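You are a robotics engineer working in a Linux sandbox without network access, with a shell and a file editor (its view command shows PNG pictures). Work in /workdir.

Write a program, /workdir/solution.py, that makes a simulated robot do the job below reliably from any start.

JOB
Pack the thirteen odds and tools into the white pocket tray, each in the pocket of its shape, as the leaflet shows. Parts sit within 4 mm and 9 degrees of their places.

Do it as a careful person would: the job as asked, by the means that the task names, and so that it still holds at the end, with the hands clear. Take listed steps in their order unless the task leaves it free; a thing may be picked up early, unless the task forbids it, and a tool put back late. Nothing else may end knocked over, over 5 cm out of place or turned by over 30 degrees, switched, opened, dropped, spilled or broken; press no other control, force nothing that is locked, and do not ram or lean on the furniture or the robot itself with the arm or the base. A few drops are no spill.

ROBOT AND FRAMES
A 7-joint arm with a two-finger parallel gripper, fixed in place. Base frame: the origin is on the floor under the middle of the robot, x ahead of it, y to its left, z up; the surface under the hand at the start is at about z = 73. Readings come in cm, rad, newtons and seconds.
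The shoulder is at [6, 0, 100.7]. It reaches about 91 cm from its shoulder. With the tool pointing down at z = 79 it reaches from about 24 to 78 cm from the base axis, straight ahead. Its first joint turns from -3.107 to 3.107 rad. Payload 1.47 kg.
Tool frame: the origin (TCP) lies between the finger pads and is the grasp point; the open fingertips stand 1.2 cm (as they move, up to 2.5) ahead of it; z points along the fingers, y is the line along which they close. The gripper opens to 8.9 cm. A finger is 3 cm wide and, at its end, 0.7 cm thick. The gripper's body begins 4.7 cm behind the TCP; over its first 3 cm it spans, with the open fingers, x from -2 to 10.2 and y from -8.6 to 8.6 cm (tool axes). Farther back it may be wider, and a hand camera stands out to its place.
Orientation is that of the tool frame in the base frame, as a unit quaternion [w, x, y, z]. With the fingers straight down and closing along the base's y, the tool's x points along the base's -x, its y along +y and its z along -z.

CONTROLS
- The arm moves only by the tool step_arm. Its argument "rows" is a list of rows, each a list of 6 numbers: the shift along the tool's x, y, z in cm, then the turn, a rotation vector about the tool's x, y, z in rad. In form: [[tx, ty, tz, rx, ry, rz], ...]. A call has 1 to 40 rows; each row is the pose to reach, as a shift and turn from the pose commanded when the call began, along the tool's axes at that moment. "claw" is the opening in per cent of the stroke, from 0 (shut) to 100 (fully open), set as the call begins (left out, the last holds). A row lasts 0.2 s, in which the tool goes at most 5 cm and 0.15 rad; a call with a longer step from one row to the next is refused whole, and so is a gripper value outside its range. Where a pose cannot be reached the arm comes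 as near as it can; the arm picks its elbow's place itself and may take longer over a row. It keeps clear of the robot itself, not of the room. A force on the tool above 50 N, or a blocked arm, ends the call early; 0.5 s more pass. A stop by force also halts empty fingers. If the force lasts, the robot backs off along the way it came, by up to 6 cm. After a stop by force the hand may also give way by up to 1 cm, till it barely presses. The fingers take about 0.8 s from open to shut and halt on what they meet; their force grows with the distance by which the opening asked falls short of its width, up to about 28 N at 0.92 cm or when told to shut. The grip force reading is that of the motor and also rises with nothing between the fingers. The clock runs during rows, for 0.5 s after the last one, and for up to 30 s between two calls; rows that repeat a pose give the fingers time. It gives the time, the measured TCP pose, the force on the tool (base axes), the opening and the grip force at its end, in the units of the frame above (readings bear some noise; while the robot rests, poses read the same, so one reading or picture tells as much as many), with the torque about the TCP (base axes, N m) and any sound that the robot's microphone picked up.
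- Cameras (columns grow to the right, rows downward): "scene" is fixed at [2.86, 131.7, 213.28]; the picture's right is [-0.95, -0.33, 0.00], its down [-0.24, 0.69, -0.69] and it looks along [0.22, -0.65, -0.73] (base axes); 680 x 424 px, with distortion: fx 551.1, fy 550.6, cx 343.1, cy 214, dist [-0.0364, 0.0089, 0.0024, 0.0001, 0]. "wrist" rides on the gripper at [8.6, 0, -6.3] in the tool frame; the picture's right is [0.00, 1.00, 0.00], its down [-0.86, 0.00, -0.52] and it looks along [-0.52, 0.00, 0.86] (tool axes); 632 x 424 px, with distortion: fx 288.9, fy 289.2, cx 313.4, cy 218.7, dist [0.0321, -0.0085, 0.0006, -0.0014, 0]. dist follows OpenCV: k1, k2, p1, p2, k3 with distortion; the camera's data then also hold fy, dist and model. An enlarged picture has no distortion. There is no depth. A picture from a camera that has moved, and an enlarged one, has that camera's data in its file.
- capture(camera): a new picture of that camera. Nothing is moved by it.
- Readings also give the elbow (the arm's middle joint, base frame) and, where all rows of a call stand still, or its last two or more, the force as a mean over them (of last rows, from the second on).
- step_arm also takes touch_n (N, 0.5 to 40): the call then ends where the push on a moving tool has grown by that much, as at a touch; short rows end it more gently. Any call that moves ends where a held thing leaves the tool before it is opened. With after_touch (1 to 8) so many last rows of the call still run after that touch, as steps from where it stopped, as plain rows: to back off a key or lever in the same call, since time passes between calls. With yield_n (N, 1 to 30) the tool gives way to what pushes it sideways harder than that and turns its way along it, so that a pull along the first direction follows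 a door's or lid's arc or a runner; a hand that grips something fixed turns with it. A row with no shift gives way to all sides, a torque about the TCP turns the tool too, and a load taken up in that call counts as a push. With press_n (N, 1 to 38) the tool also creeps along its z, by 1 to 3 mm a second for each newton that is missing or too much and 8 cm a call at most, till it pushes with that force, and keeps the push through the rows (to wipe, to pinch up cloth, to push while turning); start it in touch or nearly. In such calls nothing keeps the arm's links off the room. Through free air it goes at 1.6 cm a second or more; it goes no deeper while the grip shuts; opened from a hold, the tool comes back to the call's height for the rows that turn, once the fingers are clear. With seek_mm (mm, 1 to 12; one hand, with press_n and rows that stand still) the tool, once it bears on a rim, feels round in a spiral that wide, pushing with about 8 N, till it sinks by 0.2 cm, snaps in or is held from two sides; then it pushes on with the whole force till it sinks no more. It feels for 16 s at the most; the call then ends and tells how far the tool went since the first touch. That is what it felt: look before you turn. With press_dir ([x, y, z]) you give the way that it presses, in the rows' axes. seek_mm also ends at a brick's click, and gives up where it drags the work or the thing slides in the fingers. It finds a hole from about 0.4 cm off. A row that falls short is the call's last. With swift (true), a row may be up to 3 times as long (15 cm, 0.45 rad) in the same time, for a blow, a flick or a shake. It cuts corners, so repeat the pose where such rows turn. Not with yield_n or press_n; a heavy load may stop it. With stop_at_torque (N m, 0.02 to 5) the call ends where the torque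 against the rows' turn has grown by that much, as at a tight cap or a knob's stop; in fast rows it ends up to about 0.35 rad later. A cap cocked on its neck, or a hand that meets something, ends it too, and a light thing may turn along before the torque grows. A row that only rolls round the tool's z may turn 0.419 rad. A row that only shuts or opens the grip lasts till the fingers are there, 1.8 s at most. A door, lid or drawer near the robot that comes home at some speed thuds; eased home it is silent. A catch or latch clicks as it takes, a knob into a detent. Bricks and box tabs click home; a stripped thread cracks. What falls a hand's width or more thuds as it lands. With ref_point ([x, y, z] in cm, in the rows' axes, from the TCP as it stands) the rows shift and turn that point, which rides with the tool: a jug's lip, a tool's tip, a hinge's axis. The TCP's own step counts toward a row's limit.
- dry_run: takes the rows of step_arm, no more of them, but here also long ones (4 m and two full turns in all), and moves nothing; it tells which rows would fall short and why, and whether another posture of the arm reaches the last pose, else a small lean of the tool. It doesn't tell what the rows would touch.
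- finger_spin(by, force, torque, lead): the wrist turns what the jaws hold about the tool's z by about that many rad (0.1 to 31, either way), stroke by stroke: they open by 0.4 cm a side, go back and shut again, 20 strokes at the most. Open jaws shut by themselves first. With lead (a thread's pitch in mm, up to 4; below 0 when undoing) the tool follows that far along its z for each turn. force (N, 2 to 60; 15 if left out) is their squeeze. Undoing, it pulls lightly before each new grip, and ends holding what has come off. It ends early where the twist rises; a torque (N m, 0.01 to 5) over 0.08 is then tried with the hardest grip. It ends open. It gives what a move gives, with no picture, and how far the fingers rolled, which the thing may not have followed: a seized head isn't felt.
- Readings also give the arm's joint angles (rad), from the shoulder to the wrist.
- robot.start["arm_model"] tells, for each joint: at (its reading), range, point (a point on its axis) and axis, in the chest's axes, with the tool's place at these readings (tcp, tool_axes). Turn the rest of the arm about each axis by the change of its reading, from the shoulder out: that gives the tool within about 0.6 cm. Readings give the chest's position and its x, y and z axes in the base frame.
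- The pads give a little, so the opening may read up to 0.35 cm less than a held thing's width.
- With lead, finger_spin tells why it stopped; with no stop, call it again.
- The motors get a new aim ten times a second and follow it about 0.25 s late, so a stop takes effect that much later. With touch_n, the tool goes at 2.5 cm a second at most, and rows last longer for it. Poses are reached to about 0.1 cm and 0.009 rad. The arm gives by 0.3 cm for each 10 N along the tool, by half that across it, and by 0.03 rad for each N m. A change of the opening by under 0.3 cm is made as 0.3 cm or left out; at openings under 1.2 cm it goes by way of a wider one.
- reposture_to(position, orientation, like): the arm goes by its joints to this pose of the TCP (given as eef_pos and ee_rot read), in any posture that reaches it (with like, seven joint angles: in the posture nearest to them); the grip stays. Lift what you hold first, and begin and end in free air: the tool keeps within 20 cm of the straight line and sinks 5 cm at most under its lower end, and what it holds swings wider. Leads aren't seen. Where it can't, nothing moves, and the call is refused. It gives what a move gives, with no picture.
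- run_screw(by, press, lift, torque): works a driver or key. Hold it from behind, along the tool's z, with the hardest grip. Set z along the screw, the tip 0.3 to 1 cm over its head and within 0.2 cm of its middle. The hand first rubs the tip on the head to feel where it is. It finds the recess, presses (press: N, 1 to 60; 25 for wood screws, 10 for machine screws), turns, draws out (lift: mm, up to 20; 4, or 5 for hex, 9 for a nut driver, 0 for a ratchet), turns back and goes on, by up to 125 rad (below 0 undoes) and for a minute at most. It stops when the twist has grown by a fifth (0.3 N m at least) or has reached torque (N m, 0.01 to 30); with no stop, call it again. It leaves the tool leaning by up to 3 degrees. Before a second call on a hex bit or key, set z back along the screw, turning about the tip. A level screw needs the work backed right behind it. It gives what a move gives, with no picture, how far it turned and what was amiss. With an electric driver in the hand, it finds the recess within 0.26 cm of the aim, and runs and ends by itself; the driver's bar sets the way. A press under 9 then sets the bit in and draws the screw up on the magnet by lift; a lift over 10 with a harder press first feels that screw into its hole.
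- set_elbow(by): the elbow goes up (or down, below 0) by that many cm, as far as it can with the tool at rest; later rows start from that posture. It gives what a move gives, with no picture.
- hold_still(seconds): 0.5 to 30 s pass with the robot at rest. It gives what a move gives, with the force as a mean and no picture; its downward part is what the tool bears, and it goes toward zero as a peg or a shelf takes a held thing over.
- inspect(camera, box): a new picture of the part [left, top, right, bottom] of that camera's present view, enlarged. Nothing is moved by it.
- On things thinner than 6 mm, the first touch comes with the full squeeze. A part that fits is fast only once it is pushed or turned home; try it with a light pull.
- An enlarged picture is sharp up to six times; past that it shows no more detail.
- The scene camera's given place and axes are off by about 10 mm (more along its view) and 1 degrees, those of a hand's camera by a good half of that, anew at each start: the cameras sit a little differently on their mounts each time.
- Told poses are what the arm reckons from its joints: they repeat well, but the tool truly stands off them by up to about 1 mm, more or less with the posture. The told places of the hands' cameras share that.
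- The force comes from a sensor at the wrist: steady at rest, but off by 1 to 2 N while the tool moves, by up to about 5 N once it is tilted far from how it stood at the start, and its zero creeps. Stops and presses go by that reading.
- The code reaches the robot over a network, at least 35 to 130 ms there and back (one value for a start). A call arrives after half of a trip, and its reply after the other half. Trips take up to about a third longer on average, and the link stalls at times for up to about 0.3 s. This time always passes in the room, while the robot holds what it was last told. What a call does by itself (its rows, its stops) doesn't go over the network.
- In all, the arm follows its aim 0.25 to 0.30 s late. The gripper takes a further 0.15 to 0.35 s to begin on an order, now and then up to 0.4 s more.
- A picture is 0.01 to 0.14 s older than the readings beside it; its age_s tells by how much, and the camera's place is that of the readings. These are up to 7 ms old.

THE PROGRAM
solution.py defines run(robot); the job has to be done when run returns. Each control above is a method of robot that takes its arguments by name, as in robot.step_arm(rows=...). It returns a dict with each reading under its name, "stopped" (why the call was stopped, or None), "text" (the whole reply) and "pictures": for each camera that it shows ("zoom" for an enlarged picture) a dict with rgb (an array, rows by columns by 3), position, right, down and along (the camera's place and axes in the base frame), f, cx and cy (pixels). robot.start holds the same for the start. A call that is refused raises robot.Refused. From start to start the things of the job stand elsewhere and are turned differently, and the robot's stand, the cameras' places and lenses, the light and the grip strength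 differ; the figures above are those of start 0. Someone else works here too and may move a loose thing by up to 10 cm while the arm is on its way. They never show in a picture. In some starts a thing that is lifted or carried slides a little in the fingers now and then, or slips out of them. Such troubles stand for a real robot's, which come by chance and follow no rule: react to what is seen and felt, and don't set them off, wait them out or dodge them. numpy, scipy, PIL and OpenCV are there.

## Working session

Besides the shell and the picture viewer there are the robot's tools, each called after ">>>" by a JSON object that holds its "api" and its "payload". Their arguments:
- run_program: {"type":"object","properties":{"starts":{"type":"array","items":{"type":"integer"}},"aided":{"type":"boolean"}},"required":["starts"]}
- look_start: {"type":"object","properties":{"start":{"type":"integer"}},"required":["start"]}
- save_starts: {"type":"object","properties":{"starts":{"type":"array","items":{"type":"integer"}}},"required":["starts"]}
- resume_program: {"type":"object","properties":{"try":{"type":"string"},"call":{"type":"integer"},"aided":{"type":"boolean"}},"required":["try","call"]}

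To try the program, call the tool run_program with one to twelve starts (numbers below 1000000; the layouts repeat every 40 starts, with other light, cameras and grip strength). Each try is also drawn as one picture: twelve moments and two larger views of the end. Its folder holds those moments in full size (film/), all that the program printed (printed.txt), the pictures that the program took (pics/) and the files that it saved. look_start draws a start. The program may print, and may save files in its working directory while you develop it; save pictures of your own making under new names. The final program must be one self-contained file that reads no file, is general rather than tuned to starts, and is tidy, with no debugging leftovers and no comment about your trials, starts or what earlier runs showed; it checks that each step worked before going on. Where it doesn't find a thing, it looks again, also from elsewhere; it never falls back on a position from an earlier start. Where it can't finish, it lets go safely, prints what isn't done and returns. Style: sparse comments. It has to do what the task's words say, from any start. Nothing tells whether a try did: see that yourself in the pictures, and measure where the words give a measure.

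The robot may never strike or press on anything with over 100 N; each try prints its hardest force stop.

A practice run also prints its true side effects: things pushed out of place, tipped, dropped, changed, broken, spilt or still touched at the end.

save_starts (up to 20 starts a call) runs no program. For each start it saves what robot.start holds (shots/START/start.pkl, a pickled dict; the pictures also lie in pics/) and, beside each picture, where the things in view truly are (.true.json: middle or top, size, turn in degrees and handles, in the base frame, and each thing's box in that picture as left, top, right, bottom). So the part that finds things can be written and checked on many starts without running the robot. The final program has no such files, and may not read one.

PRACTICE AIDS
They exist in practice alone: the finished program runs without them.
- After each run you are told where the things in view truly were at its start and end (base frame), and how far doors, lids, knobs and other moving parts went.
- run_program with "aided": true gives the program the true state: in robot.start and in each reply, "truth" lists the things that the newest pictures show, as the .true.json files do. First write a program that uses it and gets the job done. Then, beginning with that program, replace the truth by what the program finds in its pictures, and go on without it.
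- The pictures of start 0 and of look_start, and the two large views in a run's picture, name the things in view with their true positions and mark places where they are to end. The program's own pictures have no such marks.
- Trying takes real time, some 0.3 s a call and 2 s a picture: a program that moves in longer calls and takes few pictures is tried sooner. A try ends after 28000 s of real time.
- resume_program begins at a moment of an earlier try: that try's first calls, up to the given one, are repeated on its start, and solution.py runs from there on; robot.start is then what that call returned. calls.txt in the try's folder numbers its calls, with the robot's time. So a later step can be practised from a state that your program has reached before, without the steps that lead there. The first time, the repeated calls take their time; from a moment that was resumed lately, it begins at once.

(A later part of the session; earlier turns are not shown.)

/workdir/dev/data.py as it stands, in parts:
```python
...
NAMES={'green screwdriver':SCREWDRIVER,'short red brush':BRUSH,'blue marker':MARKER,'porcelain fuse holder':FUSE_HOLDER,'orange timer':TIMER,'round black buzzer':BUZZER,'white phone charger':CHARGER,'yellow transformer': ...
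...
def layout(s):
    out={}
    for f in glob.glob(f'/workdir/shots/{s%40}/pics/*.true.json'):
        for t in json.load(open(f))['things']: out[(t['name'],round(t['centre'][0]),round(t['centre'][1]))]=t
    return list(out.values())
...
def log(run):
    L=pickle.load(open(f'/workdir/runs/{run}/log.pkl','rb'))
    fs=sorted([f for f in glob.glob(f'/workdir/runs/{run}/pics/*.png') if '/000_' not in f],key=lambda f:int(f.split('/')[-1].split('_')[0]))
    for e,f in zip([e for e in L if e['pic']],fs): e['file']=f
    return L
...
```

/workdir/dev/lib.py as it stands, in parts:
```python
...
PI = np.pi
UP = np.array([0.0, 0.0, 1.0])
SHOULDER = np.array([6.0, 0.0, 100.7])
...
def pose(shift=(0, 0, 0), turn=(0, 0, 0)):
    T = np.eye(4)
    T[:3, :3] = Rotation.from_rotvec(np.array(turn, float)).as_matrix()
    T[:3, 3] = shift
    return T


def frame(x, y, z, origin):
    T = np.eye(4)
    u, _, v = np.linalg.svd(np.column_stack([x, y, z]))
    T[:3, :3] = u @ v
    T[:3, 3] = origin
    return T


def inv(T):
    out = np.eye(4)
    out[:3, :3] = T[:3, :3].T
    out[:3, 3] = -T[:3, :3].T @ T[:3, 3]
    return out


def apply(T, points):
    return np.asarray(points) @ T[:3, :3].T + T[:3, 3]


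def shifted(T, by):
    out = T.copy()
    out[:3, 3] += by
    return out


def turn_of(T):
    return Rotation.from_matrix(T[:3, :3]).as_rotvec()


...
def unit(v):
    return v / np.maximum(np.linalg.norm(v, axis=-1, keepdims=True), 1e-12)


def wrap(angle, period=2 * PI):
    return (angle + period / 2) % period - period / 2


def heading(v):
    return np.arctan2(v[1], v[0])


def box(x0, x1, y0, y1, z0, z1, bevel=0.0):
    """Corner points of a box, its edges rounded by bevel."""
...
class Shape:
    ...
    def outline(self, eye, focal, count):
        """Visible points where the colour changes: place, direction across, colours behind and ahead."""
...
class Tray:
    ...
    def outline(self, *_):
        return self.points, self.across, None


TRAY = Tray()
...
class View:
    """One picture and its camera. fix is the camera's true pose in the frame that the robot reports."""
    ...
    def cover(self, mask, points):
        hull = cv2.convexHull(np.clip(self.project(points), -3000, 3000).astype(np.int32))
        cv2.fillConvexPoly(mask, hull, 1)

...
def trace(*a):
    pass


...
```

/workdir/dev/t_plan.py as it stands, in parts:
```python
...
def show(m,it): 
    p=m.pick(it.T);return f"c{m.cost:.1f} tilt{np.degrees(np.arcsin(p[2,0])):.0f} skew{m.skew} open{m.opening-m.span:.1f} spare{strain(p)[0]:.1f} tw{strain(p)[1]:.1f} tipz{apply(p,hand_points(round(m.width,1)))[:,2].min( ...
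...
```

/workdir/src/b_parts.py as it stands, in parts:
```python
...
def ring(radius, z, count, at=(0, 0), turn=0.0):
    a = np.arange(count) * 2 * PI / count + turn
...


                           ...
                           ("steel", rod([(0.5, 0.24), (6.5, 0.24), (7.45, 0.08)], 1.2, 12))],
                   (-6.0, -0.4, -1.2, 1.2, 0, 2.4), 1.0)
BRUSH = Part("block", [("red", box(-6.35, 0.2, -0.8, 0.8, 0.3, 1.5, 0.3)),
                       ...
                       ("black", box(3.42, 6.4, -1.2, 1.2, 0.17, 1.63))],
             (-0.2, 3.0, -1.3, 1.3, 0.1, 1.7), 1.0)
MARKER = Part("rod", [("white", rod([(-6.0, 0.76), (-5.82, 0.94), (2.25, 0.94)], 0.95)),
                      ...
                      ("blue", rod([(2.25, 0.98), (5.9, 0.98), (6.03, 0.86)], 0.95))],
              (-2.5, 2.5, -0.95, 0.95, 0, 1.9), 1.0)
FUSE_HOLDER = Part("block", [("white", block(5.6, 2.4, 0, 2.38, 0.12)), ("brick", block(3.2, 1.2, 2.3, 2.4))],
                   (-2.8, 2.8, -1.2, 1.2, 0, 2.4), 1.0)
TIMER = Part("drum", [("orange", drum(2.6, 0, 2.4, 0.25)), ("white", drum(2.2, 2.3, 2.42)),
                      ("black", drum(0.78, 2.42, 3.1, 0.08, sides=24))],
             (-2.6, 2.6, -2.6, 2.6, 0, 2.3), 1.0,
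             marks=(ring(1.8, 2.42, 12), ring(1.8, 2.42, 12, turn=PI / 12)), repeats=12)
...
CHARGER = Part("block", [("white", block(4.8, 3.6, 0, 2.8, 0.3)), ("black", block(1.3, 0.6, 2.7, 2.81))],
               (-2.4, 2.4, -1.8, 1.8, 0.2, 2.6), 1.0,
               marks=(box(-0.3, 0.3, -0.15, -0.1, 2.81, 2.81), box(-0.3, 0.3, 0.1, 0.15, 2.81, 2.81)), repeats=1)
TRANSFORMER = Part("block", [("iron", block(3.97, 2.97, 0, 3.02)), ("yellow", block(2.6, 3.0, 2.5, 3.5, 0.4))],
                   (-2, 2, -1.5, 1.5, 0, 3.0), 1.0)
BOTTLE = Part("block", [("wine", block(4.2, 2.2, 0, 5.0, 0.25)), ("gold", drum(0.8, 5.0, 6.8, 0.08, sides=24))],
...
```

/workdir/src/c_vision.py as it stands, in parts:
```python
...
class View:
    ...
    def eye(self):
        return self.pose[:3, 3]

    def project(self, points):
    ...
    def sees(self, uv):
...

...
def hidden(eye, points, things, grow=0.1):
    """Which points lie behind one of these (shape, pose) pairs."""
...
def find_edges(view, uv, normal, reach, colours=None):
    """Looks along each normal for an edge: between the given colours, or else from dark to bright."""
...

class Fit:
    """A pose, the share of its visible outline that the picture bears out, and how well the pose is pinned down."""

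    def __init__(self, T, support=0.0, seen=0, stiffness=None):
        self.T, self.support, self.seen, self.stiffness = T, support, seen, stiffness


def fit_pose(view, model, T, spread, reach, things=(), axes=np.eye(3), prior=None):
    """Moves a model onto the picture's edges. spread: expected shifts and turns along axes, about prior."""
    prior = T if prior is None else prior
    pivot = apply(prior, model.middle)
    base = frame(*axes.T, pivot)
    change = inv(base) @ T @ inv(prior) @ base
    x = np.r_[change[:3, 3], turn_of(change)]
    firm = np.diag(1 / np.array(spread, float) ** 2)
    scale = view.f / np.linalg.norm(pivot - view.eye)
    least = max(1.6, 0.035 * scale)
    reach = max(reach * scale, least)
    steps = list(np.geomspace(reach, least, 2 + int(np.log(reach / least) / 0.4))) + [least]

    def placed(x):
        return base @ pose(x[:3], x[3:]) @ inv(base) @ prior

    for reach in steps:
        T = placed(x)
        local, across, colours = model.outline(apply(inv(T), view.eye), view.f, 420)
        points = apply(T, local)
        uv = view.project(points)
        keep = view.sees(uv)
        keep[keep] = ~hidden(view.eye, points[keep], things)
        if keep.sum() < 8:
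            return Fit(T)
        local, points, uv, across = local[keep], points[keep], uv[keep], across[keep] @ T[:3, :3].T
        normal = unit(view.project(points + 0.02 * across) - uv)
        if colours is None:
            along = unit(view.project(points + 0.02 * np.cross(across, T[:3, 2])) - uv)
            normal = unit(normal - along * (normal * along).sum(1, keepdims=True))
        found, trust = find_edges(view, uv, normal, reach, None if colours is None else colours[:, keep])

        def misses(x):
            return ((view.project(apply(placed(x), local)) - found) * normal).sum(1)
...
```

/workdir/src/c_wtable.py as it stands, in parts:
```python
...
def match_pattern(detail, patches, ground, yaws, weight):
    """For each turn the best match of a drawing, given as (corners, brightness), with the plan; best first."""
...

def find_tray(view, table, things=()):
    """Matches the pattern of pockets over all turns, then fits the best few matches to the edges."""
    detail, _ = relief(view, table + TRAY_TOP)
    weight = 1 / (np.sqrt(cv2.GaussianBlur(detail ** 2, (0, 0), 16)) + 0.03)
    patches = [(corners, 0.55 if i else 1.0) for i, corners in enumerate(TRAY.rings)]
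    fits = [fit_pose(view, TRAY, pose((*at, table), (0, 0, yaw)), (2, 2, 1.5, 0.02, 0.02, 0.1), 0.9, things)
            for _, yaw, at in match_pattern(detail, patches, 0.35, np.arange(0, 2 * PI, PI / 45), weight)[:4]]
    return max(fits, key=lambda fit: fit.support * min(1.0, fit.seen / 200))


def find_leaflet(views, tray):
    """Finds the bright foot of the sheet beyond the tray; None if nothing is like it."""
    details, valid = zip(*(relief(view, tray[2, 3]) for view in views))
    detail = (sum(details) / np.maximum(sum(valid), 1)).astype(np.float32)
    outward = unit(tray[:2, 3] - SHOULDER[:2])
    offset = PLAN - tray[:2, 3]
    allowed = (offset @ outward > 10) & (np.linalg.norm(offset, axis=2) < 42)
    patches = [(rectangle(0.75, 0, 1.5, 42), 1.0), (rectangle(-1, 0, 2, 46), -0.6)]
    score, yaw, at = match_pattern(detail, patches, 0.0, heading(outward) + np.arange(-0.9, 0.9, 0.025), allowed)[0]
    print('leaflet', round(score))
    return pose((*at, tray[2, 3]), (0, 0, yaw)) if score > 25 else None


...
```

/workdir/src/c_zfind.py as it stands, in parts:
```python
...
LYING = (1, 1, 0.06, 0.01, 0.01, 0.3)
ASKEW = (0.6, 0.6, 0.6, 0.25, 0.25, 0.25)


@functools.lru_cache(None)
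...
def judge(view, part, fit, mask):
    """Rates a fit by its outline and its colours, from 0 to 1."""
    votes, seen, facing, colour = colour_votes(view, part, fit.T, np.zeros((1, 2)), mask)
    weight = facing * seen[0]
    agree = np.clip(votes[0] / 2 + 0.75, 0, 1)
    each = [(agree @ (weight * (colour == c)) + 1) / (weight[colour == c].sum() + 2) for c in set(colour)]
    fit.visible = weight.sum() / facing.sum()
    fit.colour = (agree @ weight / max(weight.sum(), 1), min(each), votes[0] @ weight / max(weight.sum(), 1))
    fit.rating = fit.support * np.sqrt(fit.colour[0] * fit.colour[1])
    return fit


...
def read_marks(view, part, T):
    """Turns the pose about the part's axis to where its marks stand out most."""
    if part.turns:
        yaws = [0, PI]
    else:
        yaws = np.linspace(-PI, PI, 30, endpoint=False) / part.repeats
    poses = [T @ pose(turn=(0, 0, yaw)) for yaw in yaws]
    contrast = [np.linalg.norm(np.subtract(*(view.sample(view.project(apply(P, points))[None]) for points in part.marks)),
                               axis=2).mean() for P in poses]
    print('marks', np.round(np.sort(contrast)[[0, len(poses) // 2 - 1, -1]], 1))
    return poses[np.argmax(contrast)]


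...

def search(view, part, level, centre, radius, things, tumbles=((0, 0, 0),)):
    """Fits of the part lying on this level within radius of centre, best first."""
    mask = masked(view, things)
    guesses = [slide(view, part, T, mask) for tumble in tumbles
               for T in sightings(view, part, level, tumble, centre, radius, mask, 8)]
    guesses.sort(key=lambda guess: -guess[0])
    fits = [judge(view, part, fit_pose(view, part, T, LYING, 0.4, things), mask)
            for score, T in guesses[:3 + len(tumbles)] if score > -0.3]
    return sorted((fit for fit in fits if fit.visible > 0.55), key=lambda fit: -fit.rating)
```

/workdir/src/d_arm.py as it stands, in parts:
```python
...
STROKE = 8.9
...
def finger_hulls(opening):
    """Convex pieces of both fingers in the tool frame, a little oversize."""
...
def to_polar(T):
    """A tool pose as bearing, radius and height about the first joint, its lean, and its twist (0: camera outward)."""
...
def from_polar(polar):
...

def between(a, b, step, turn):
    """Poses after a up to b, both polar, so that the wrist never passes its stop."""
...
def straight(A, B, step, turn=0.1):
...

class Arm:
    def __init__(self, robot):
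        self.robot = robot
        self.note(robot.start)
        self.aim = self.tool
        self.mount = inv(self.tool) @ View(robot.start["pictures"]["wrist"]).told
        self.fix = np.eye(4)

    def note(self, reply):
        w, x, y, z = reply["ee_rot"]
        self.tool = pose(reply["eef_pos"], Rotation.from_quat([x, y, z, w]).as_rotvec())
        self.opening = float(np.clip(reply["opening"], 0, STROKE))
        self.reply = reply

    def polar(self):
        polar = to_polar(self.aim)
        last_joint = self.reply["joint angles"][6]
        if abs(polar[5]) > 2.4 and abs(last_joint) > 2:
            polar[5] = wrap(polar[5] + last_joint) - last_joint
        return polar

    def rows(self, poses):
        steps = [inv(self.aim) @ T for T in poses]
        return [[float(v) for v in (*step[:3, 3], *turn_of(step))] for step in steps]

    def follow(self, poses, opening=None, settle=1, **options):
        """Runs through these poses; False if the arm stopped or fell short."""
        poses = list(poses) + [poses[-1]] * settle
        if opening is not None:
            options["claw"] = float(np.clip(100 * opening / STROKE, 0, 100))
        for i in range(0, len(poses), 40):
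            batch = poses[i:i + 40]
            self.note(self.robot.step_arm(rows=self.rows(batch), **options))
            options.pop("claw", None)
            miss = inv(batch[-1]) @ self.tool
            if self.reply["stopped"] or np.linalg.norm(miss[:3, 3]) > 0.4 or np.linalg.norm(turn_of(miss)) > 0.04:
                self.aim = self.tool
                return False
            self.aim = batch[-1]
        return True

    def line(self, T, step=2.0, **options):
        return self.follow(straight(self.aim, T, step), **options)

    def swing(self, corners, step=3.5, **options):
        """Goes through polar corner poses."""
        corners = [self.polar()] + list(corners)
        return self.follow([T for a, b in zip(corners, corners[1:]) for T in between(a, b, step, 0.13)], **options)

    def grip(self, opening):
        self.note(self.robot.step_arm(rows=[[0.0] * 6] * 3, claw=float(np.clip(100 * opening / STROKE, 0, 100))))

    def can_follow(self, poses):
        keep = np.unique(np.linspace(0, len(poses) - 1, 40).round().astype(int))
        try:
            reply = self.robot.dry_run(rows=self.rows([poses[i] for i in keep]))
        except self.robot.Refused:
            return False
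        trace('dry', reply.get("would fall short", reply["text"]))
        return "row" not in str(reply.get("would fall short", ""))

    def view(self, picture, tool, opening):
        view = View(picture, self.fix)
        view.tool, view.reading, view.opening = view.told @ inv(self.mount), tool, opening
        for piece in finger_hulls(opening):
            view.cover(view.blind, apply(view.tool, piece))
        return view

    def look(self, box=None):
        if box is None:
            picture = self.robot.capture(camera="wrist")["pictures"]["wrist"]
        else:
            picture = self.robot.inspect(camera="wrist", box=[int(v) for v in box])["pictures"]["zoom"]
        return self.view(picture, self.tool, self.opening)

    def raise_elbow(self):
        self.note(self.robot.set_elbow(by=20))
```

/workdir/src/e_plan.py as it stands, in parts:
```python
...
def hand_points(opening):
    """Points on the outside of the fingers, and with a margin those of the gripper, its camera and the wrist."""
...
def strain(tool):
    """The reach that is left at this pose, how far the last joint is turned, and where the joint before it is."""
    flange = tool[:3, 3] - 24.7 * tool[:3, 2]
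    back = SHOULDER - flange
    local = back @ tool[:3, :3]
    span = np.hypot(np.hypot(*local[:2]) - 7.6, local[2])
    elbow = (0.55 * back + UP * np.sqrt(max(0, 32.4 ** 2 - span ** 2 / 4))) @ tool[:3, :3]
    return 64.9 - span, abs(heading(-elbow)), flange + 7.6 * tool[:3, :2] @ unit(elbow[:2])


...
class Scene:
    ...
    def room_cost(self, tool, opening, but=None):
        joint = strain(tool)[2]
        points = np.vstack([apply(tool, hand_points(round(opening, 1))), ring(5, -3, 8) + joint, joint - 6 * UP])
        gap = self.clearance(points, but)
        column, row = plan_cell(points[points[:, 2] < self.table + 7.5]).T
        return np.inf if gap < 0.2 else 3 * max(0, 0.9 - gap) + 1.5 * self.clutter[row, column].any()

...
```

View /tmp/a.png

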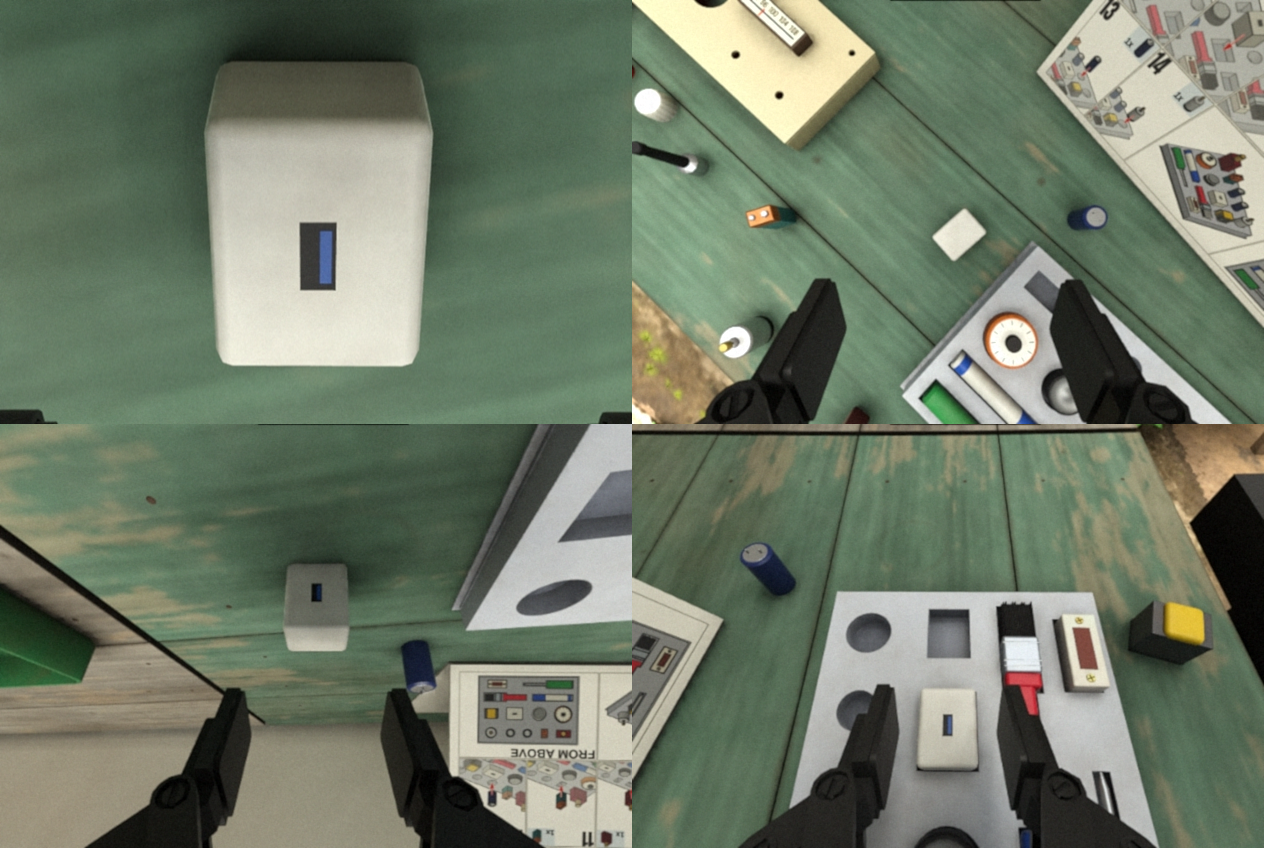

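```bash
cd /workdir && python3 - <<'E'
import sys; sys.path.insert(0,'/workdir/dev')
from data import *
L=log('010_start0')
for e in L[::-1]:
    if e['out'].get('truth') and len(e['out']['truth'])>10:
        for t in e['out']['truth']:
            if t['name'] in NAMES or 'tray' in t['name']: print({k:v for k,v in t.items() if k not in('box',)})
        break
ims=[]
for n in (61,78,95,369):
    e=L[n-1]; ims.append(cv2.resize(cv2.imread(e['file']),(632,424)))
cv2.imwrite('/tmp/a.png',np.vstack([np.hstack(ims[:2]),np.hstack(ims[2:])]))
E
awk '$1>=24 && $1<=96' runs/010_start0/printed.txt | grep -E 'held|line up|lowered|seated' | cut -c1-200
```

```text
{'name': 'white pocket tray', 'centre': [45.3, 17.7, 74.1], 'size': [30.8, 21.8, 2.2], 'yaw': -91.0, 'tilt': 0, 'foot_top_z': [73.0, 75.2]}
{'name': 'green screwdriver', 'centre': [37.2, 23.7, 75.1], 'size': [15.0, 2.4, 2.4], 'yaw': -91.0, 'tilt': 0, 'foot_top_z': [73.9, 76.3]}
{'name': 'short red brush', 'centre': [41.3, 10.8, 75.3], 'size': [12.8, 2.6, 1.8], 'yaw': -91.0, 'tilt': 0, 'foot_top_z': [74.4, 76.2]}
{'name': 'blue marker', 'centre': [41.5, 25.3, 75.3], 'size': [12.0, 1.9, 1.9], 'yaw': -90.0, 'tilt': 1, 'foot_top_z': [74.3, 76.3]}
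{'name': 'porcelain fuse holder', 'centre': [36.9, 8.4, 75.2], 'size': [5.6, 2.4, 2.4], 'yaw': 89.0, 'tilt': 0, 'foot_top_z': [74.0, 76.4]}
{'name': 'orange timer', 'centre': [46.8, 28.5, 75.6], 'size': [5.2, 5.2, 3.1], 'yaw': -106.0, 'tilt': 0, 'foot_top_z': [74.1, 77.2]}
{'name': 'round black buzzer', 'centre': [46.7, 21.2, 75.2], 'size': [4.0, 4.0, 2.1], 'yaw': -175.0, 'tilt': 0, 'foot_top_z': [74.2, 76.3]}
{'name': 'white phone charger', 'centre': [46.5, 13.7, 75.4], 'size': [4.8, 3.6, 2.8], 'yaw': -90.0, 'tilt': 0, 'foot_top_z': [74.0, 76.8]}
{'name': 'yellow transformer', 'centre': [46.4, 6.5, 75.7], 'size': [4.0, 3.0, 3.6], 'yaw': -90.0, 'tilt': 0, 'foot_top_z': [73.9, 77.5]}
{'name': 'dark red scent bottle', 'centre': [52.9, 28.6, 77.0], 'size': [4.2, 2.2, 6.8], 'yaw': -90.0, 'tilt': 0, 'foot_top_z': [73.6, 80.4]}
{'name': 'teal block battery', 'centre': [38.8, 55.5, 75.4], 'size': [2.6, 1.7, 4.8], 'yaw': -29.0, 'tilt': 0, 'foot_top_z': [73.0, 77.8]}
{'name': 'tall blue capacitor', 'centre': [61.7, 30.8, 75.1], 'size': [2.5, 2.5, 4.2], 'yaw': 82.0, 'tilt': 0, 'foot_top_z': [73.0, 77.2]}
{'name': 'tall blue capacitor', 'centre': [52.7, 12.3, 75.7], 'size': [2.5, 2.5, 4.2], 'yaw': -88.0, 'tilt': 0, 'foot_top_z': [73.6, 77.8]}
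{'name': 'round silver motor', 'centre': [52.6, 6.4, 76.2], 'size': [3.2, 3.2, 5.3], 'yaw': 3.0, 'tilt': 0, 'foot_top_z': [73.6, 78.9]}
33 held 0.75 0.65 214 [-0.11 -0.01  0.04] [ 0.001 -0.032  0.001]
33 line up 0.17 [-0.05  0.    0.  ] [-0.005  0.001  0.   ]
35 held 0.73 0.63 207 [ 0.15  0.02 -0.09] [0.002 0.035 0.005]
35 line up 0.17 [-0.1   0.02 -0.05] [-0.005  0.001  0.001]
37 lowered 0.02 None [-0.3, -0.1, -0.6] to seat 0.33 [-0.09 -0.01]
40 seated screwdriver 0.58 0.53 195 [ 0.02 -0.06 -0.13] [-0.001  0.093  0.018]
54 held 0.74 0.52 153 [ 0.39 -0.01 -0.15] [ 0.    -0.073  0.003]
54 line up 0.43 [-0.07  0.04 -0.03] [-0.001  0.004 -0.   ]
56 held 0.75 0.6 154 [ 0.02 -0.04 -0.02] [-0.003  0.    -0.009]
56 line up 0.06 [-0.09  0.01 -0.04] [0.002 0.001 0.002]
58 lowered 0.15 stopped in row 9: the force on the tool changed by as much as was asked; the commanded pose now lies on the row's line, as far along as the tool got [-0.4, -0.5, 0.4] to seat 0.31 [-0.
61 seated brush 0.69 0.64 224 [0.08 0.05 0.53] [ 0.004  0.076 -0.   ]
71 held 0.79 0.77 187 [-0.04  0.04  0.04] [-0.    -0.004  0.002]
71 line up 0.1 [-0.13 -0.01  0.02] [ 0.     0.004 -0.004]
73 held 0.85 0.82 185 [ 0.01 -0.01 -0.01] [0.001 0.001 0.   ]
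73 line up 0.04 [-0.13 -0.   -0.01] [ 0.     0.005 -0.003]
75 lowered -0.03 None [-0.3, 0.2, -0.3] to seat 0.47 [-0.14 -0.02]
78 seated marker 0.78 0.75 263 [ 0.07 -0.21  0.54] [ 0.    -0.039  0.004]
88 held 0.89 0.57 204 [-0.08 -0.01 -0.05] [-0.01  -0.019 -0.004]
88 line up 0.1 [-0.11 -0.03  0.08] [-0.003  0.007  0.001]
90 held 0.87 0.73 203 [ 0.09 -0.02 -0.08] [-0.005  0.005 -0.006]
90 line up 0.1 [-0.09  0.02 -0.  ] [ 0.003  0.004 -0.   ]
92 lowered -0.03 None [0.1, -0.3, -0.2] to seat 0.09 [-0.07  0.07]
95 seated fuse holder 0.78 0.68 253 [-0.28  0.16 -0.2 ] [ 0.11  -0.054 -0.037]
```

View /tmp/a.png

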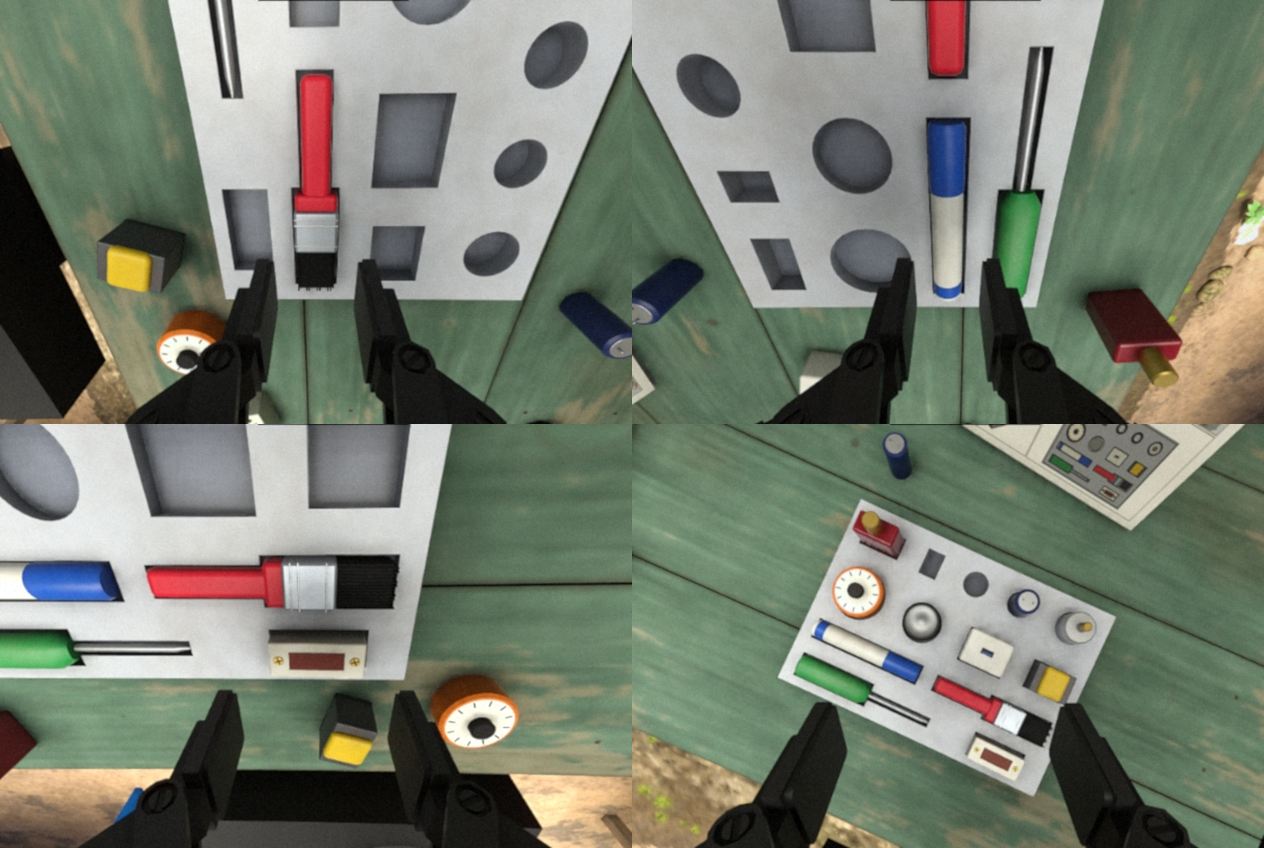

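```bash
cd /workdir
python3 - <<'E'
import sys; sys.path.insert(0,'/workdir/dev')
from data import *
L=log('010_start0')
for e in L:
    tr=[t for t in e.get('trace',[]) if t[0]=='lowered']
    if tr:
        o=e['out'];p=L[e['n']-2]['out']
        print(e['n'],tr[0][1],p['force'],p['wrist_torque'],'->',o['force'],o['wrist_torque'],o['stopped'] and o['stopped'][:18])
print(L[129]['out']['text'])
print(L[149]['out']['text'])
for e in L[124:135]:
    for t in e.get('trace',[]): print(e['n'],*t)
E
python3 - <<'E'
import sys; sys.path.insert(0,'/workdir/dev')
from data import *
for s in range(40):
    t=[t for t in layout(s) if 'tray' in t['name']][0]
    b=np.degrees(heading(np.array(t['centre'][:2])-SHOULDER[:2]))
    print((s,round(np.hypot(t['centre'][0]-6,t['centre'][1])),round(b),round((t['yaw']+90-b+180)%360-180)),end=' ')
E
```

```text
37 0.02 [-0.1, 0.2, -0.5] [-0.06, -0.02, 0.0] -> [-0.3, -0.1, -0.6] [0.0, -0.05, 0.0] None
58 0.15 [-0.6, -0.1, -0.6] [0.0, -0.09, 0.0] -> [-0.4, -0.5, 0.4] [0.05, -0.04, 0.01] stopped in row 9: 
75 -0.03 [-0.4, 0.3, -0.4] [-0.07, -0.07, 0.01] -> [-0.3, 0.2, -0.3] [-0.02, -0.07, 0.01] None
92 -0.03 [-0.6, 0.0, -1.1] [-0.02, -0.1, 0.01] -> [0.1, -0.3, -0.2] [0.03, -0.02, 0.01] None
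113 0.0 [-0.5, -0.3, -1.1] [0.03, -0.07, 0.01] -> [-0.2, -0.4, -0.3] [0.03, -0.06, 0.02] None
130 0.76 [-0.5, -0.4, -0.7] [0.05, -0.06, 0.02] -> [-0.8, -0.3, -0.9] [0.02, -0.08, 0.01] stopped in row 8: 
134 0.06 [-0.6, -0.2, -0.9] [0.02, -0.09, 0.01] -> [-0.5, -0.2, -0.4] [0.0, -0.06, 0.01] stopped in row 13:
167 0.2 [-0.4, 0.0, -1.2] [-0.01, -0.02, 0.01] -> [-0.7, 0.4, -0.6] [-0.04, -0.01, 0.03] stopped in row 6: 
183 -0.01 [0.4, 0.2, -1.3] [-0.12, 0.03, -0.04] -> [0.3, 0.3, -1.6] [-0.17, 0.02, -0.03] None
211 0.05 [-0.3, 0.5, -1.8] [-0.09, -0.06, 0.02] -> [-0.3, 0.7, -2.2] [-0.12, -0.05, 0.02] None
228 0.19 [-0.5, 0.3, -1.3] [-0.06, -0.08, 0.01] -> [-0.3, 0.4, -0.1] [-0.06, -0.01, 0.02] stopped in row 19:
347 0.2 [-0.3, 0.4, -0.6] [-0.07, -0.05, 0.02] -> [-0.9, 0.6, -0.1] [-0.06, -0.13, 0.02] stopped in row 18:
364 0.24 [-0.5, 0.4, -1.6] [-0.07, -0.08, 0.02] -> [-0.2, 0.1, -0.2] [-0.06, -0.04, 0.03] stopped in row 17:
clock: 201.0
eef_pos: [46.71, 21.25, 78.62]
ee_rot: [-0.003, 1.0, -0.004, 0.008]
force: [-0.8, -0.3, -0.9]
wrist_torque: [0.02, -0.08, 0.01]
opening: 3.97
grip_force: 27.0
joint angles: [1.026, 0.309, -0.534, 2.293, 0.279, 0.581, 0.288]
elbow: [15.09, 9.91, 127.19]
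joints allow a turn about the tool's z of: [3.316, -3.665]
chest position: [-0.02, -0.01, 100.68]
chest axes: [[1.0, 0.0, 0.0], [0.0, 1.0, 0.0], [0.0, 0.0, 1.0]]
stopped in row 8: the force on the tool changed by as much as was asked; the commanded pose now lies on the row's line, as far along as the tool got
clock: 223.7
eef_pos: [51.91, 28.41, 82.71]
ee_rot: [-0.002, 0.959, 0.282, 0.001]
force: [-0.5, -0.1, -0.7]
wrist_torque: [0.01, -0.07, 0.01]
opening: 1.79
grip_force: 1.6
joint angles: [0.876, 0.426, -0.351, 1.934, 0.202, 0.812, -0.157]
elbow: [18.0, 11.6, 125.31]
joints allow a turn about the tool's z of: [3.665, -3.142]
chest position: [-0.02, -0.01, 100.68]
chest axes: [[1.0, 0.0, 0.0], [0.0, 1.0, 0.0], [0.0, 0.0, 1.0]]
stopped in row 10: the held thing left the tool; the commanded pose is now the measured one
126 held 0.78 0.76 229 [-0.21  0.05  0.08] [-0.001 -0.043  0.001]
126 tray 0.9 371
126 line up 0.11 [-0.15 -0.04  0.05] [-0.005  0.001 -0.   ]
128 held 0.65 0.64 229 [-0.03 -0.01  0.08] [ 0.004  0.015 -0.001]
128 tray 0.85 337
128 line up 0.04 [-0.2  -0.03  0.01] [-0.     0.004  0.002]
130 lowered 0.76 stopped in row 8: the force on the tool changed by as much as was asked; the commanded pose now lies on the row's line, as far along as the tool got [-0.8, -0.3, -0.9] to seat -0.1 [-0.19 -0.04]
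132 held 0.59 0.58 219 [ 0.09  0.01 -0.15] [-0.001 -0.013  0.003]
132 tray 0.88 344
132 line up 0.02 [-0.09 -0.05  0.03] [-0.001  0.005  0.   ]
134 lowered 0.06 stopped in row 13: the force on the tool changed by as much as was asked; the commanded pose now lies on the row's line, as far along as the tool got [-0.5, -0.2, -0.4] to seat -0.07 [-0.06 -0.02]
(0, 43, 24, -24) (1, 56, -21, -67) (2, 43, -23, 23) (3, 46, 36, 5) (4, 58, 36, 10) (5, 53, 30, 12) (6, 48, 53, -11) (7, 63, 42, 173) (8, 51, 43, 2) (9, 52, 43, -4) (10, 47, 53, 80) (11, 47, 28, 14) (12, 43, 36, 96) (13, 49, 28, 19) (14, 55, 36, -1) (15, 56, 48, -3) (16, 48, 41, -75) (17, 52, 31, -175) (18, 52, 38, 7) (19, 39, -5, 7) (20, 57, 38, 7) (21, 51, 49, 0) (22, 40, -15, 15) (23, 54, 29, 17) (24, 58, 34, -168) (25, 51, 26, 24) (26, 49, 25, 20) (27, 53, 35, 10) (28, 47, 34, 11) (29, 53, 31, 17) (30, 49, 31, 16) (31, 46, 32, 17) (32, 54, 39, -1) (33, 41, -6, 103) (34, 42, -11, 2) (35, 50, 8, -1) (36, 54, 27, 18) (37, 54, 50, -8) (38, 43, -10, 11) (39, 62, 39, 6) 
```

```bash
cd /workdir && cp -r src /tmp/src_v1 && python3 - <<'E'
import re
def sub(f,a,b,n=1):
    s=open(f).read(); assert a in s,(f,a); open(f,'w').write(s.replace(a,b) if n==0 else s.replace(a,b,n))
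# pocket depths and marks
f='src/b_parts.py'
sub(f,"(-6.0, -0.4, -1.2, 1.2, 0, 2.4), 1.0)","(-6.0, -0.4, -1.2, 1.2, 0, 2.4), 1.3)")
sub(f,"(-0.2, 3.0, -1.3, 1.3, 0.1, 1.7), 1.0)","(-0.2, 3.0, -1.3, 1.3, 0.1, 1.7), 0.8)")
sub(f,"(-2.5, 2.5, -0.95, 0.95, 0, 1.9), 1.0)","(-2.5, 2.5, -0.95, 0.95, 0, 1.9), 0.9)")
sub(f,"(-2.8, 2.8, -1.2, 1.2, 0, 2.4), 1.0)","(-2.8, 2.8, -1.2, 1.2, 0, 2.4), 1.2)")
sub(f,"(-2.6, 2.6, -2.6, 2.6, 0, 2.3), 1.0,","(-2.6, 2.6, -2.6, 2.6, 0, 2.3), 1.1,")
sub(f,"""(-2.4, 2.4, -1.8, 1.8, 0.2, 2.6), 1.0,
               marks=(box(-0.3, 0.3, -0.15, -0.1, 2.81, 2.81), box(-0.3, 0.3, 0.1, 0.15, 2.81, 2.81)), repeats=1)""",
"""(-2.4, 2.4, -1.8, 1.8, 0.2, 2.6), 1.2,
               marks=(box(-0.3, 0.3, 0.1, 0.15, 2.81, 2.81), box(-1.3, 1.3, -0.5, 0.5, 2.8, 2.8)), repeats=1)""")
sub(f,"(-2, 2, -1.5, 1.5, 0, 3.0), 1.0)","(-2, 2, -1.5, 1.5, 0, 3.0), 1.3)")
sub(f,"), 1.8)\n","), 1.6)\n",0)
sub(f,"), 1.8,\n","), 1.6,\n",0)

# several pictures in one fit
f='src/c_vision.py'
s=open(f).read()
i=s.index('class Fit:')
s=s[:i]+'''class Fit:
    """A pose, the share of its visible outline that the pictures bear out, and how many points of it show."""

    def __init__(self, T, support=0.0, seen=0):
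        self.T, self.support, self.seen = T, support, seen
        self.rating = self.visible = 0.0


def match_outline(view, model, T, reach, things):
    """The model's visible outline points, each with its normal in the picture, the edge found there and its trust."""
    local, across, colours = model.outline(apply(inv(T), view.eye), view.f, 420)
    points = apply(T, local)
    uv = view.project(points)
    keep = view.sees(uv)
    keep[keep] = ~hidden(view.eye, points[keep], things)
    if keep.sum() < 8:
        return None
    points, uv, across = points[keep], uv[keep], across[keep] @ T[:3, :3].T
    normal = unit(view.project(points + 0.02 * across) - uv)
    if colours is None:
        along = unit(view.project(points + 0.02 * np.cross(across, T[:3, 2])) - uv)
        normal = unit(normal - along * (normal * along).sum(1, keepdims=True))
    return local[keep], normal, *find_edges(view, uv, normal, reach, None if colours is None else colours[:, keep])


def fit_pose(views, model, prior, spread, reach, things=(), axes=np.eye(3)):
    """Moves a model onto the edges in these pictures. spread: expected shifts and turns along axes, about prior."""
    pivot = apply(prior, model.middle)
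    base = frame(*axes.T, pivot)
    firm = np.diag(1 / np.array(spread, float) ** 2)
    scales = np.array([view.f / np.linalg.norm(pivot - view.eye) for view in views])
    finest = np.maximum(1.6, 0.035 * scales)
    widest = np.maximum(reach * scales, finest)
    count = 2 + int(np.log(widest / finest).max() / 0.4)
    x = np.zeros(6)

    def placed(x):
        return base @ pose(x[:3], x[3:]) @ inv(base) @ prior

    def misses(x):
        return np.concatenate([((views[k].project(apply(placed(x), local)) - found) * normal).sum(1)
                               for k, (local, normal, found, _) in matches.items()])

    for reaches in [*np.geomspace(widest, finest, count), finest]:
        matches = {k: match for k, view in enumerate(views)
                   if (match := match_outline(view, model, placed(x), reaches[k], things))}
        if not matches:
            return Fit(placed(x))
        source = np.concatenate([np.full(len(match[0]), k) for k, match in matches.items()])
        trust = np.concatenate([match[3] for match in matches.values()])
        miss = misses(x)
        slope = np.column_stack([(misses(x + d) - miss) / 1e-4 for d in np.eye(6) * 1e-4])
        noise = (np.maximum(0.5, 0.02 * scales[source]) * np.maximum(1, np.sqrt(np.bincount(source) / 60))[source])
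        step = np.zeros(6)
        for _ in range(4):
            weight = trust / (1 + ((miss + slope @ step) / (0.35 * reaches[source])) ** 2) ** 2 / noise ** 2
            step = -np.linalg.solve(slope.T @ (slope * weight[:, None]) + firm, slope.T @ (weight * miss) + firm @ x)
        x = x + step
    close = np.exp(-0.5 * (misses(x) / (0.55 * finest[source])) ** 2)
    return Fit(placed(x), float((np.minimum(1, 2 * trust) * close).mean()), len(source))
'''
open(f,'w').write(s)

f='src/c_wtable.py'
sub(f,'''def find_tray(view, table, things=()):
    """Matches the pattern of pockets over all turns, then fits the best few matches to the edges."""''',
'''def find_tray(view, table, load=()):
    """Matches the pattern of pockets over all turns and fits the best few matches. load: the parts in it."""''')
sub(f,'''    fits = [fit_pose(view, TRAY, pose((*at, table), (0, 0, yaw)), (2, 2, 1.5, 0.02, 0.02, 0.1), 0.9, things)
            for _, yaw, at in match_pattern(detail, patches, 0.35, np.arange(0, 2 * PI, PI / 45), weight)[:4]]
    return max(fits, key=lambda fit: fit.support * min(1.0, fit.seen / 200))
''','''    guesses = [pose((*at, table), (0, 0, yaw))
               for _, yaw, at in match_pattern(detail, patches, 0.35, np.arange(0, 2 * PI, PI / 45), weight)]
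    return best_tray(fit_pose([view], TRAY, T, (2, 2, 1.5, 0.02, 0.02, 0.1), 0.9, [(part, T @ seat) for part, seat in load])
                     for T in guesses[:4 + len(load) // 3])


def best_tray(fits):
    return max(fits, key=lambda fit: fit.support * min(1.0, fit.seen / 200))
''')
sub(f,"    print('leaflet', round(score))\n","    trace('leaflet', round(score))\n")
f='src/c_zfind.py'
sub(f,"    print('marks',","    trace('marks',")
sub(f,"""    fit.colour = (agree @ weight / max(weight.sum(), 1), min(each), votes[0] @ weight / max(weight.sum(), 1))
    fit.rating = fit.support * np.sqrt(fit.colour[0] * fit.colour[1])
""","""    fit.rating = fit.support * np.sqrt(agree @ weight / max(weight.sum(), 1) * min(each))
""")
sub(f,'''def search(view, part, level, centre, radius, things, tumbles=((0, 0, 0),)):''','''def search(view, part, level, centre, radius, things, tumbles=UPRIGHT, spread=LYING):''')
sub(f,"fit_pose(view, part, T, LYING, 0.4, things), mask)","fit_pose([view], part, T, spread, 0.4, things), mask)")
sub(f,"ASKEW = (0.6, 0.6, 0.6, 0.25, 0.25, 0.25)\n","ASKEW = (0.6, 0.6, 0.6, 0.25, 0.25, 0.25)\nUPRIGHT = ((0, 0, 0),)\n")
f='src/e_plan.py'
sub(f,"""    return 64.9 - span, abs(heading(-elbow)), flange + 7.6 * tool[:3, :2] @ unit(elbow[:2])
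""","""    return 64.9 - span, abs(heading(-elbow)), flange + np.outer((7.6, -7.6), tool[:3, :2] @ unit(elbow[:2]))
""")
sub(f,"and where the joint before it is.","and where the joint before it can be.")
sub(f,"""        joint = strain(tool)[2]
        points = np.vstack([apply(tool, hand_points(round(opening, 1))), ring(5, -3, 8) + joint, joint - 6 * UP])
""","""        wrist = np.vstack([ring(5, -3, 8), -6 * UP])
        points = np.vstack([apply(tool, hand_points(round(opening, 1))), *(wrist + joint for joint in strain(tool)[2])])
""")
E
python3 --version; grep -n "3\.[0-9]" -m3 /workdir/runs/010_start0/printed.txt | head -0; sed -n 25,49p src/b_colours.py
```

```text
Python 3.13.15
CELLS = (14, 30, 30)


def colour_place(rgb):
    """Brightness and two hues, on scales where one unit is about as telling everywhere."""
    log = np.log(rgb + np.float32(15))
    bright = np.log(rgb.mean(-1) + np.float32(10)) * 4 - 9
    return [bright] + [np.arcsinh((log[..., k] - log[..., 1]) / 0.15) * 4 + 15 for k in (0, 2)]


def colour_cell(rgb):
    return np.ravel_multi_index([v.astype(np.int32) for v in colour_place(rgb)], CELLS, mode="clip")


def blur_cells(share, width=(0.7, 0.7, 0.7)):
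    return gaussian_filter(share.reshape(CELLS), width, mode="constant").ravel()


def likelihood(swatches):
    rgb = np.array([list(bytes.fromhex(word)) for word in swatches.split()], np.float32)
    share = np.bincount(colour_cell(rgb), minlength=np.prod(CELLS)) / len(rgb)
    return 0.8 * blur_cells(share, (1.2, 1.1, 1.1)) + 0.2 * blur_cells(share, (2.0, 2.2, 2.2))


PALETTE = np.array([[likelihood(swatches) for swatches in pair] for pair in SWATCHES.values()])
```

```bash
cd /workdir && python3 - <<'E'
f='src/d_arm.py'
s=open(f).read()
i=s.index('class Arm:')
s=s[:i]+'''class Arm:
    """The robot's calls in terms of poses. aim is the commanded pose of the tool, tool the measured one."""

    def __init__(self, robot):
        self.robot = robot
        self.offset, self.fix = np.zeros(3), np.eye(4)
        self.note(robot.start)
        self.aim = self.tool
        self.mount = inv(self.tool) @ View(robot.start["pictures"]["wrist"]).told

    def note(self, reply):
        w, x, y, z = reply["ee_rot"]
        self.reading = pose(reply["eef_pos"], Rotation.from_quat([x, y, z, w]).as_rotvec())
        self.tool = shifted(self.reading, self.offset)
        self.opening = float(np.clip(reply["opening"], 0, STROKE))
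        self.joints, self.stopped = reply["joint angles"], reply.get("stopped") or ""

    def polar(self):
        polar = to_polar(self.aim)
        if abs(polar[5]) > 2.4 and abs(self.joints[6]) > 2:
            polar[5] = wrap(polar[5] + self.joints[6]) - self.joints[6]
        return polar

    def path(self, corners, step=3.5):
        """The poses from here through these polar corners."""
        corners = [self.polar()] + list(corners)
        return [T for a, b in zip(corners, corners[1:]) for T in between(a, b, step, 0.13)]

    def rows(self, poses):
        steps = [inv(self.aim) @ T for T in poses]
        return [[float(v) for v in (*step[:3, 3], *turn_of(step))] for step in steps]

    def follow(self, poses, opening=None, settle=2, **options):
        """Runs through these poses; False if the arm stopped or fell short."""
        poses = list(poses) + [poses[-1]] * settle
        if opening is not None:
            options["claw"] = float(np.clip(100 * opening / STROKE, 0, 100))
        for i in range(0, len(poses), 40):
            batch = poses[i:i + 40]
            self.note(self.robot.step_arm(rows=self.rows(batch), **options))
            options.pop("claw", None)
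            miss = inv(batch[-1]) @ self.tool
            if self.stopped or np.linalg.norm(miss[:3, 3]) > 0.4 or np.linalg.norm(turn_of(miss)) > 0.04:
                trace('short', self.stopped[:60], miss[:3, 3].round(2), turn_of(miss).round(2)) if 'touch_n' not in options else 0
                self.aim = self.tool
                return False
            self.aim = batch[-1]
        return True

    def line(self, T, step=2.0, **options):
        return self.follow(straight(self.aim, T, step), **options)

    def rise(self, by):
        return self.line(shifted(self.aim, by * UP), step=1.2)

    def grip(self, opening):
        self.follow([self.aim], opening)

    def can_follow(self, poses):
        keep = np.unique(np.linspace(0, len(poses) - 1, 40).round().astype(int))
        try:
            reply = self.robot.dry_run(rows=self.rows([poses[i] for i in keep]))
        except self.robot.Refused:
            return False
        trace('dry', reply["would fall short"][-150:]) if "would fall short" in reply else 0
        return "would fall short" not in reply

    def reposture(self, polar):
        """Goes by the joints to this pose, with the elbow up and the wrist unflipped."""
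        T = from_polar(polar)
        x, y, z, w = Rotation.from_matrix(T[:3, :3]).as_quat().tolist()
        try:
            self.note(self.robot.reposture_to(position=(T[:3, 3] - self.offset).tolist(), orientation=[w, x, y, z],
                                              like=[float(polar[0]), -0.2, 0, 1.9, 0, 1.45, -float(polar[5])]))
        except self.robot.Refused:
            trace('reposture refused')
            return False
        self.aim = self.tool
        trace('repostured', np.round(self.joints, 2), self.stopped)
        return not self.stopped

    def raise_elbow(self):
        try:
            self.note(self.robot.set_elbow(by=20))
        except self.robot.Refused:
            pass

    def view(self, picture):
        view = View(picture, self.fix)
        view.tool, view.reading = view.told @ inv(self.mount), self.reading
        for piece in finger_hulls(self.opening):
            view.cover(view.blind, apply(view.tool, piece))
        return view

    def look(self, box=None):
        """Takes a picture; its camera data also give the tool's pose more truly than the readings do."""
        if box is None:
            view = self.view(self.robot.capture(camera="wrist")["pictures"]["wrist"])
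            self.offset = (view.tool - self.reading)[:3, 3]
            self.aim = self.tool = view.tool
            return view
        return self.view(self.robot.inspect(camera="wrist", box=[int(v) for v in box])["pictures"]["zoom"])
'''
open(f,'w').write(s)
E
python3 - <<'E'
import sys; sys.path.insert(0,'/workdir/dev')
from data import *
L=log('010_start0')
for e in L[:24]:
    o=e['out']
    if 'joint angles' in o: print(e['n'],e['call'],np.round(o['joint angles'],2))
e=[e for e in L if e['call']=='inspect'][0]; print(e['pic'], e['kw']); print(L[e['n']-2]['pic'])
print([e['out'] for e in L if e['call']=='dry_run'][1])
E
```

```text
1 step_arm [ 0.98 -0.6  -0.44  2.32 -0.25  1.38 -2.48]
2 step_arm [ 0.3  -0.63  0.07  2.57  0.08  0.65 -0.06]
3 set_elbow [ 0.3  -0.63  0.07  2.57  0.08  0.65 -0.06]
5 step_arm [ 0.73 -0.73  0.22  2.62  0.26  0.71 -0.19]
7 step_arm [ 0.61 -0.23  0.22  2.44  0.26  0.08 -0.21]
9 step_arm [ 0.27 -0.22  0.12  2.44  0.14  0.08 -0.11]
11 step_arm [-0.04 -0.22  0.    2.45  0.03  0.07 -0.03]
13 step_arm [-0.2  -0.71 -0.02  2.62 -0.03  0.69  0.03]
15 step_arm [-0.31 -0.07  0.73  2.4   0.06  0.79  2.15]
17 step_arm [-0.18 -0.24  0.7   2.46 -0.19  0.77  1.33]
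19 step_arm [ 0.2  -0.18  0.1   2.45  0.42  0.81 -1.5 ]
21 step_arm [ 0.27 -0.05  0.14  2.4   0.01  0.79 -2.21]
{'zoom': {'position': array([39.96, -2.12, 89.45]), 'right': array([ 0.059, -0.998, -0.004]), 'down': array([-0.856, -0.052,  0.514]), 'along': array([-0.513, -0.026, -0.858]), 'f': 917.8, 'cx': 309.0, 'cy': 205.0, 'age_s': 0.048}} {'camera': 'wrist', 'box': [258, 154, 373, 287]}
{'wrist': {'position': array([39.96, -2.12, 89.45]), 'right': array([ 0.059, -0.998, -0.004]), 'down': array([-0.856, -0.052,  0.514]), 'along': array([-0.513, -0.026, -0.858]), 'f': 288.9, 'cx': 313.4, 'cy': 218.7, 'fy': 289.2, 'dist': array([ 0.032, -0.009,  0.001, -0.001,  0.   ]), 'model': 'radial', 'age_s': 0.038}}
{'stopped': None, 'text': 'every row is in reach', 'every row is in reach': '', 'truth': [{'name': 'white pocket tray', 'centre': [45.4, 17.7, 74.1], 'size': [30.8, 21.8, 2.2], 'yaw': -90.0, 'tilt': 0, 'foot_top_z': [73.0, 75.2]}, {'name': 'green screwdriver', 'centre': [34.0, 39.0, 74.2], 'size': [15.0, 2.4, 2.4], 'yaw': 176.0, 'tilt': 0, 'foot_top_z': [73.0, 75.4]}, {'name': 'short red brush', 'centre': [49.8, -7.8, 73.9], 'size': [12.8, 2.6, 1.8], 'yaw': -21.0, 'tilt': 0, 'foot_top_z': [73.0, 74.8]}, {'name': 'blue marker', 'centre': [60.4, 42.8, 74.0], 'size': [12.0, 1.9, 1.9], 'yaw': 89.0, 'tilt': 0, 'foot_top_z': [73.0, 75.0]}, {'name': 'porcelain fuse holder', 'centre': [35.5, -13.6, 74.2], 'size': [5.6, 2.4, 2.4], 'yaw': 106.0, 'tilt': 0, 'foot_top_z': [73.0, 75.4]}, {'name': 'orange timer', 'centre': [31.1, -2.7, 74.5], 'size': [5.2, 5.2, 3.1], 'yaw': -97.0, 'tilt': 0, 'foot_top_z': [73.0, 76.1]}, {'name': 'round black buzzer', 'centre': [64.4, -17.4, 74.0], 'size': [4.0, 4.0, 2.1], 'yaw': -176.0, 'tilt': 0, 'foot_top_z': [73.0, 75.1]}, {'name': 'white phone charger',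 'centre': [52.6, 42.8, 74.4], 'size': [4.8, 3.6, 2.8], 'yaw': -15.0, 'tilt': 0, 'foot_top_z': [73.0, 75.8]}, {'name': 'yellow transformer', 'centre': [29.6, 6.3, 74.8], 'size': [4.0, 3.0, 3.6], 'yaw': -19.0, 'tilt': 0, 'foot_top_z': [73.0, 76.6]}, {'name': 'dark red scent bottle', 'centre': [28.1, 34.1, 76.4], 'size': [4.2, 2.2, 6.8], 'yaw': 7.0, 'tilt': 0, 'foot_top_z': [73.0, 79.8]}, {'name': 'teal block battery', 'centre': [38.8, 55.5, 75.4], 'size': [2.6, 1.7, 4.8], 'yaw': -29.0, 'tilt': 0, 'foot_top_z': [73.0, 77.8]}, {'name': 'tall blue capacitor', 'centre': [61.7, 30.8, 75.1], 'size': [2.5, 2.5, 4.2], 'yaw': 82.0, 'tilt': 0, 'foot_top_z': [73.0, 77.2]}, {'name': 'tall blue capacitor', 'centre': [61.9, 0.4, 75.1], 'size': [2.5, 2.5, 4.2], 'yaw': 2.0, 'tilt': 0, 'foot_top_z': [73.0, 77.2]}, {'name': 'round silver motor', 'centre': [28.3, 48.6, 75.6], 'size': [3.2, 3.2, 5.3], 'yaw': 2.0, 'tilt': 0, 'foot_top_z': [73.0, 78.3]}, {'name': 'leaflet', 'centre': [78.1, 23.8, 86.3], 'size': [42.0, 19.3, 26.5], 'yaw': -98.0, 'tilt': 0, 'foot_top_z': [73.0, 99.5]}]}
```

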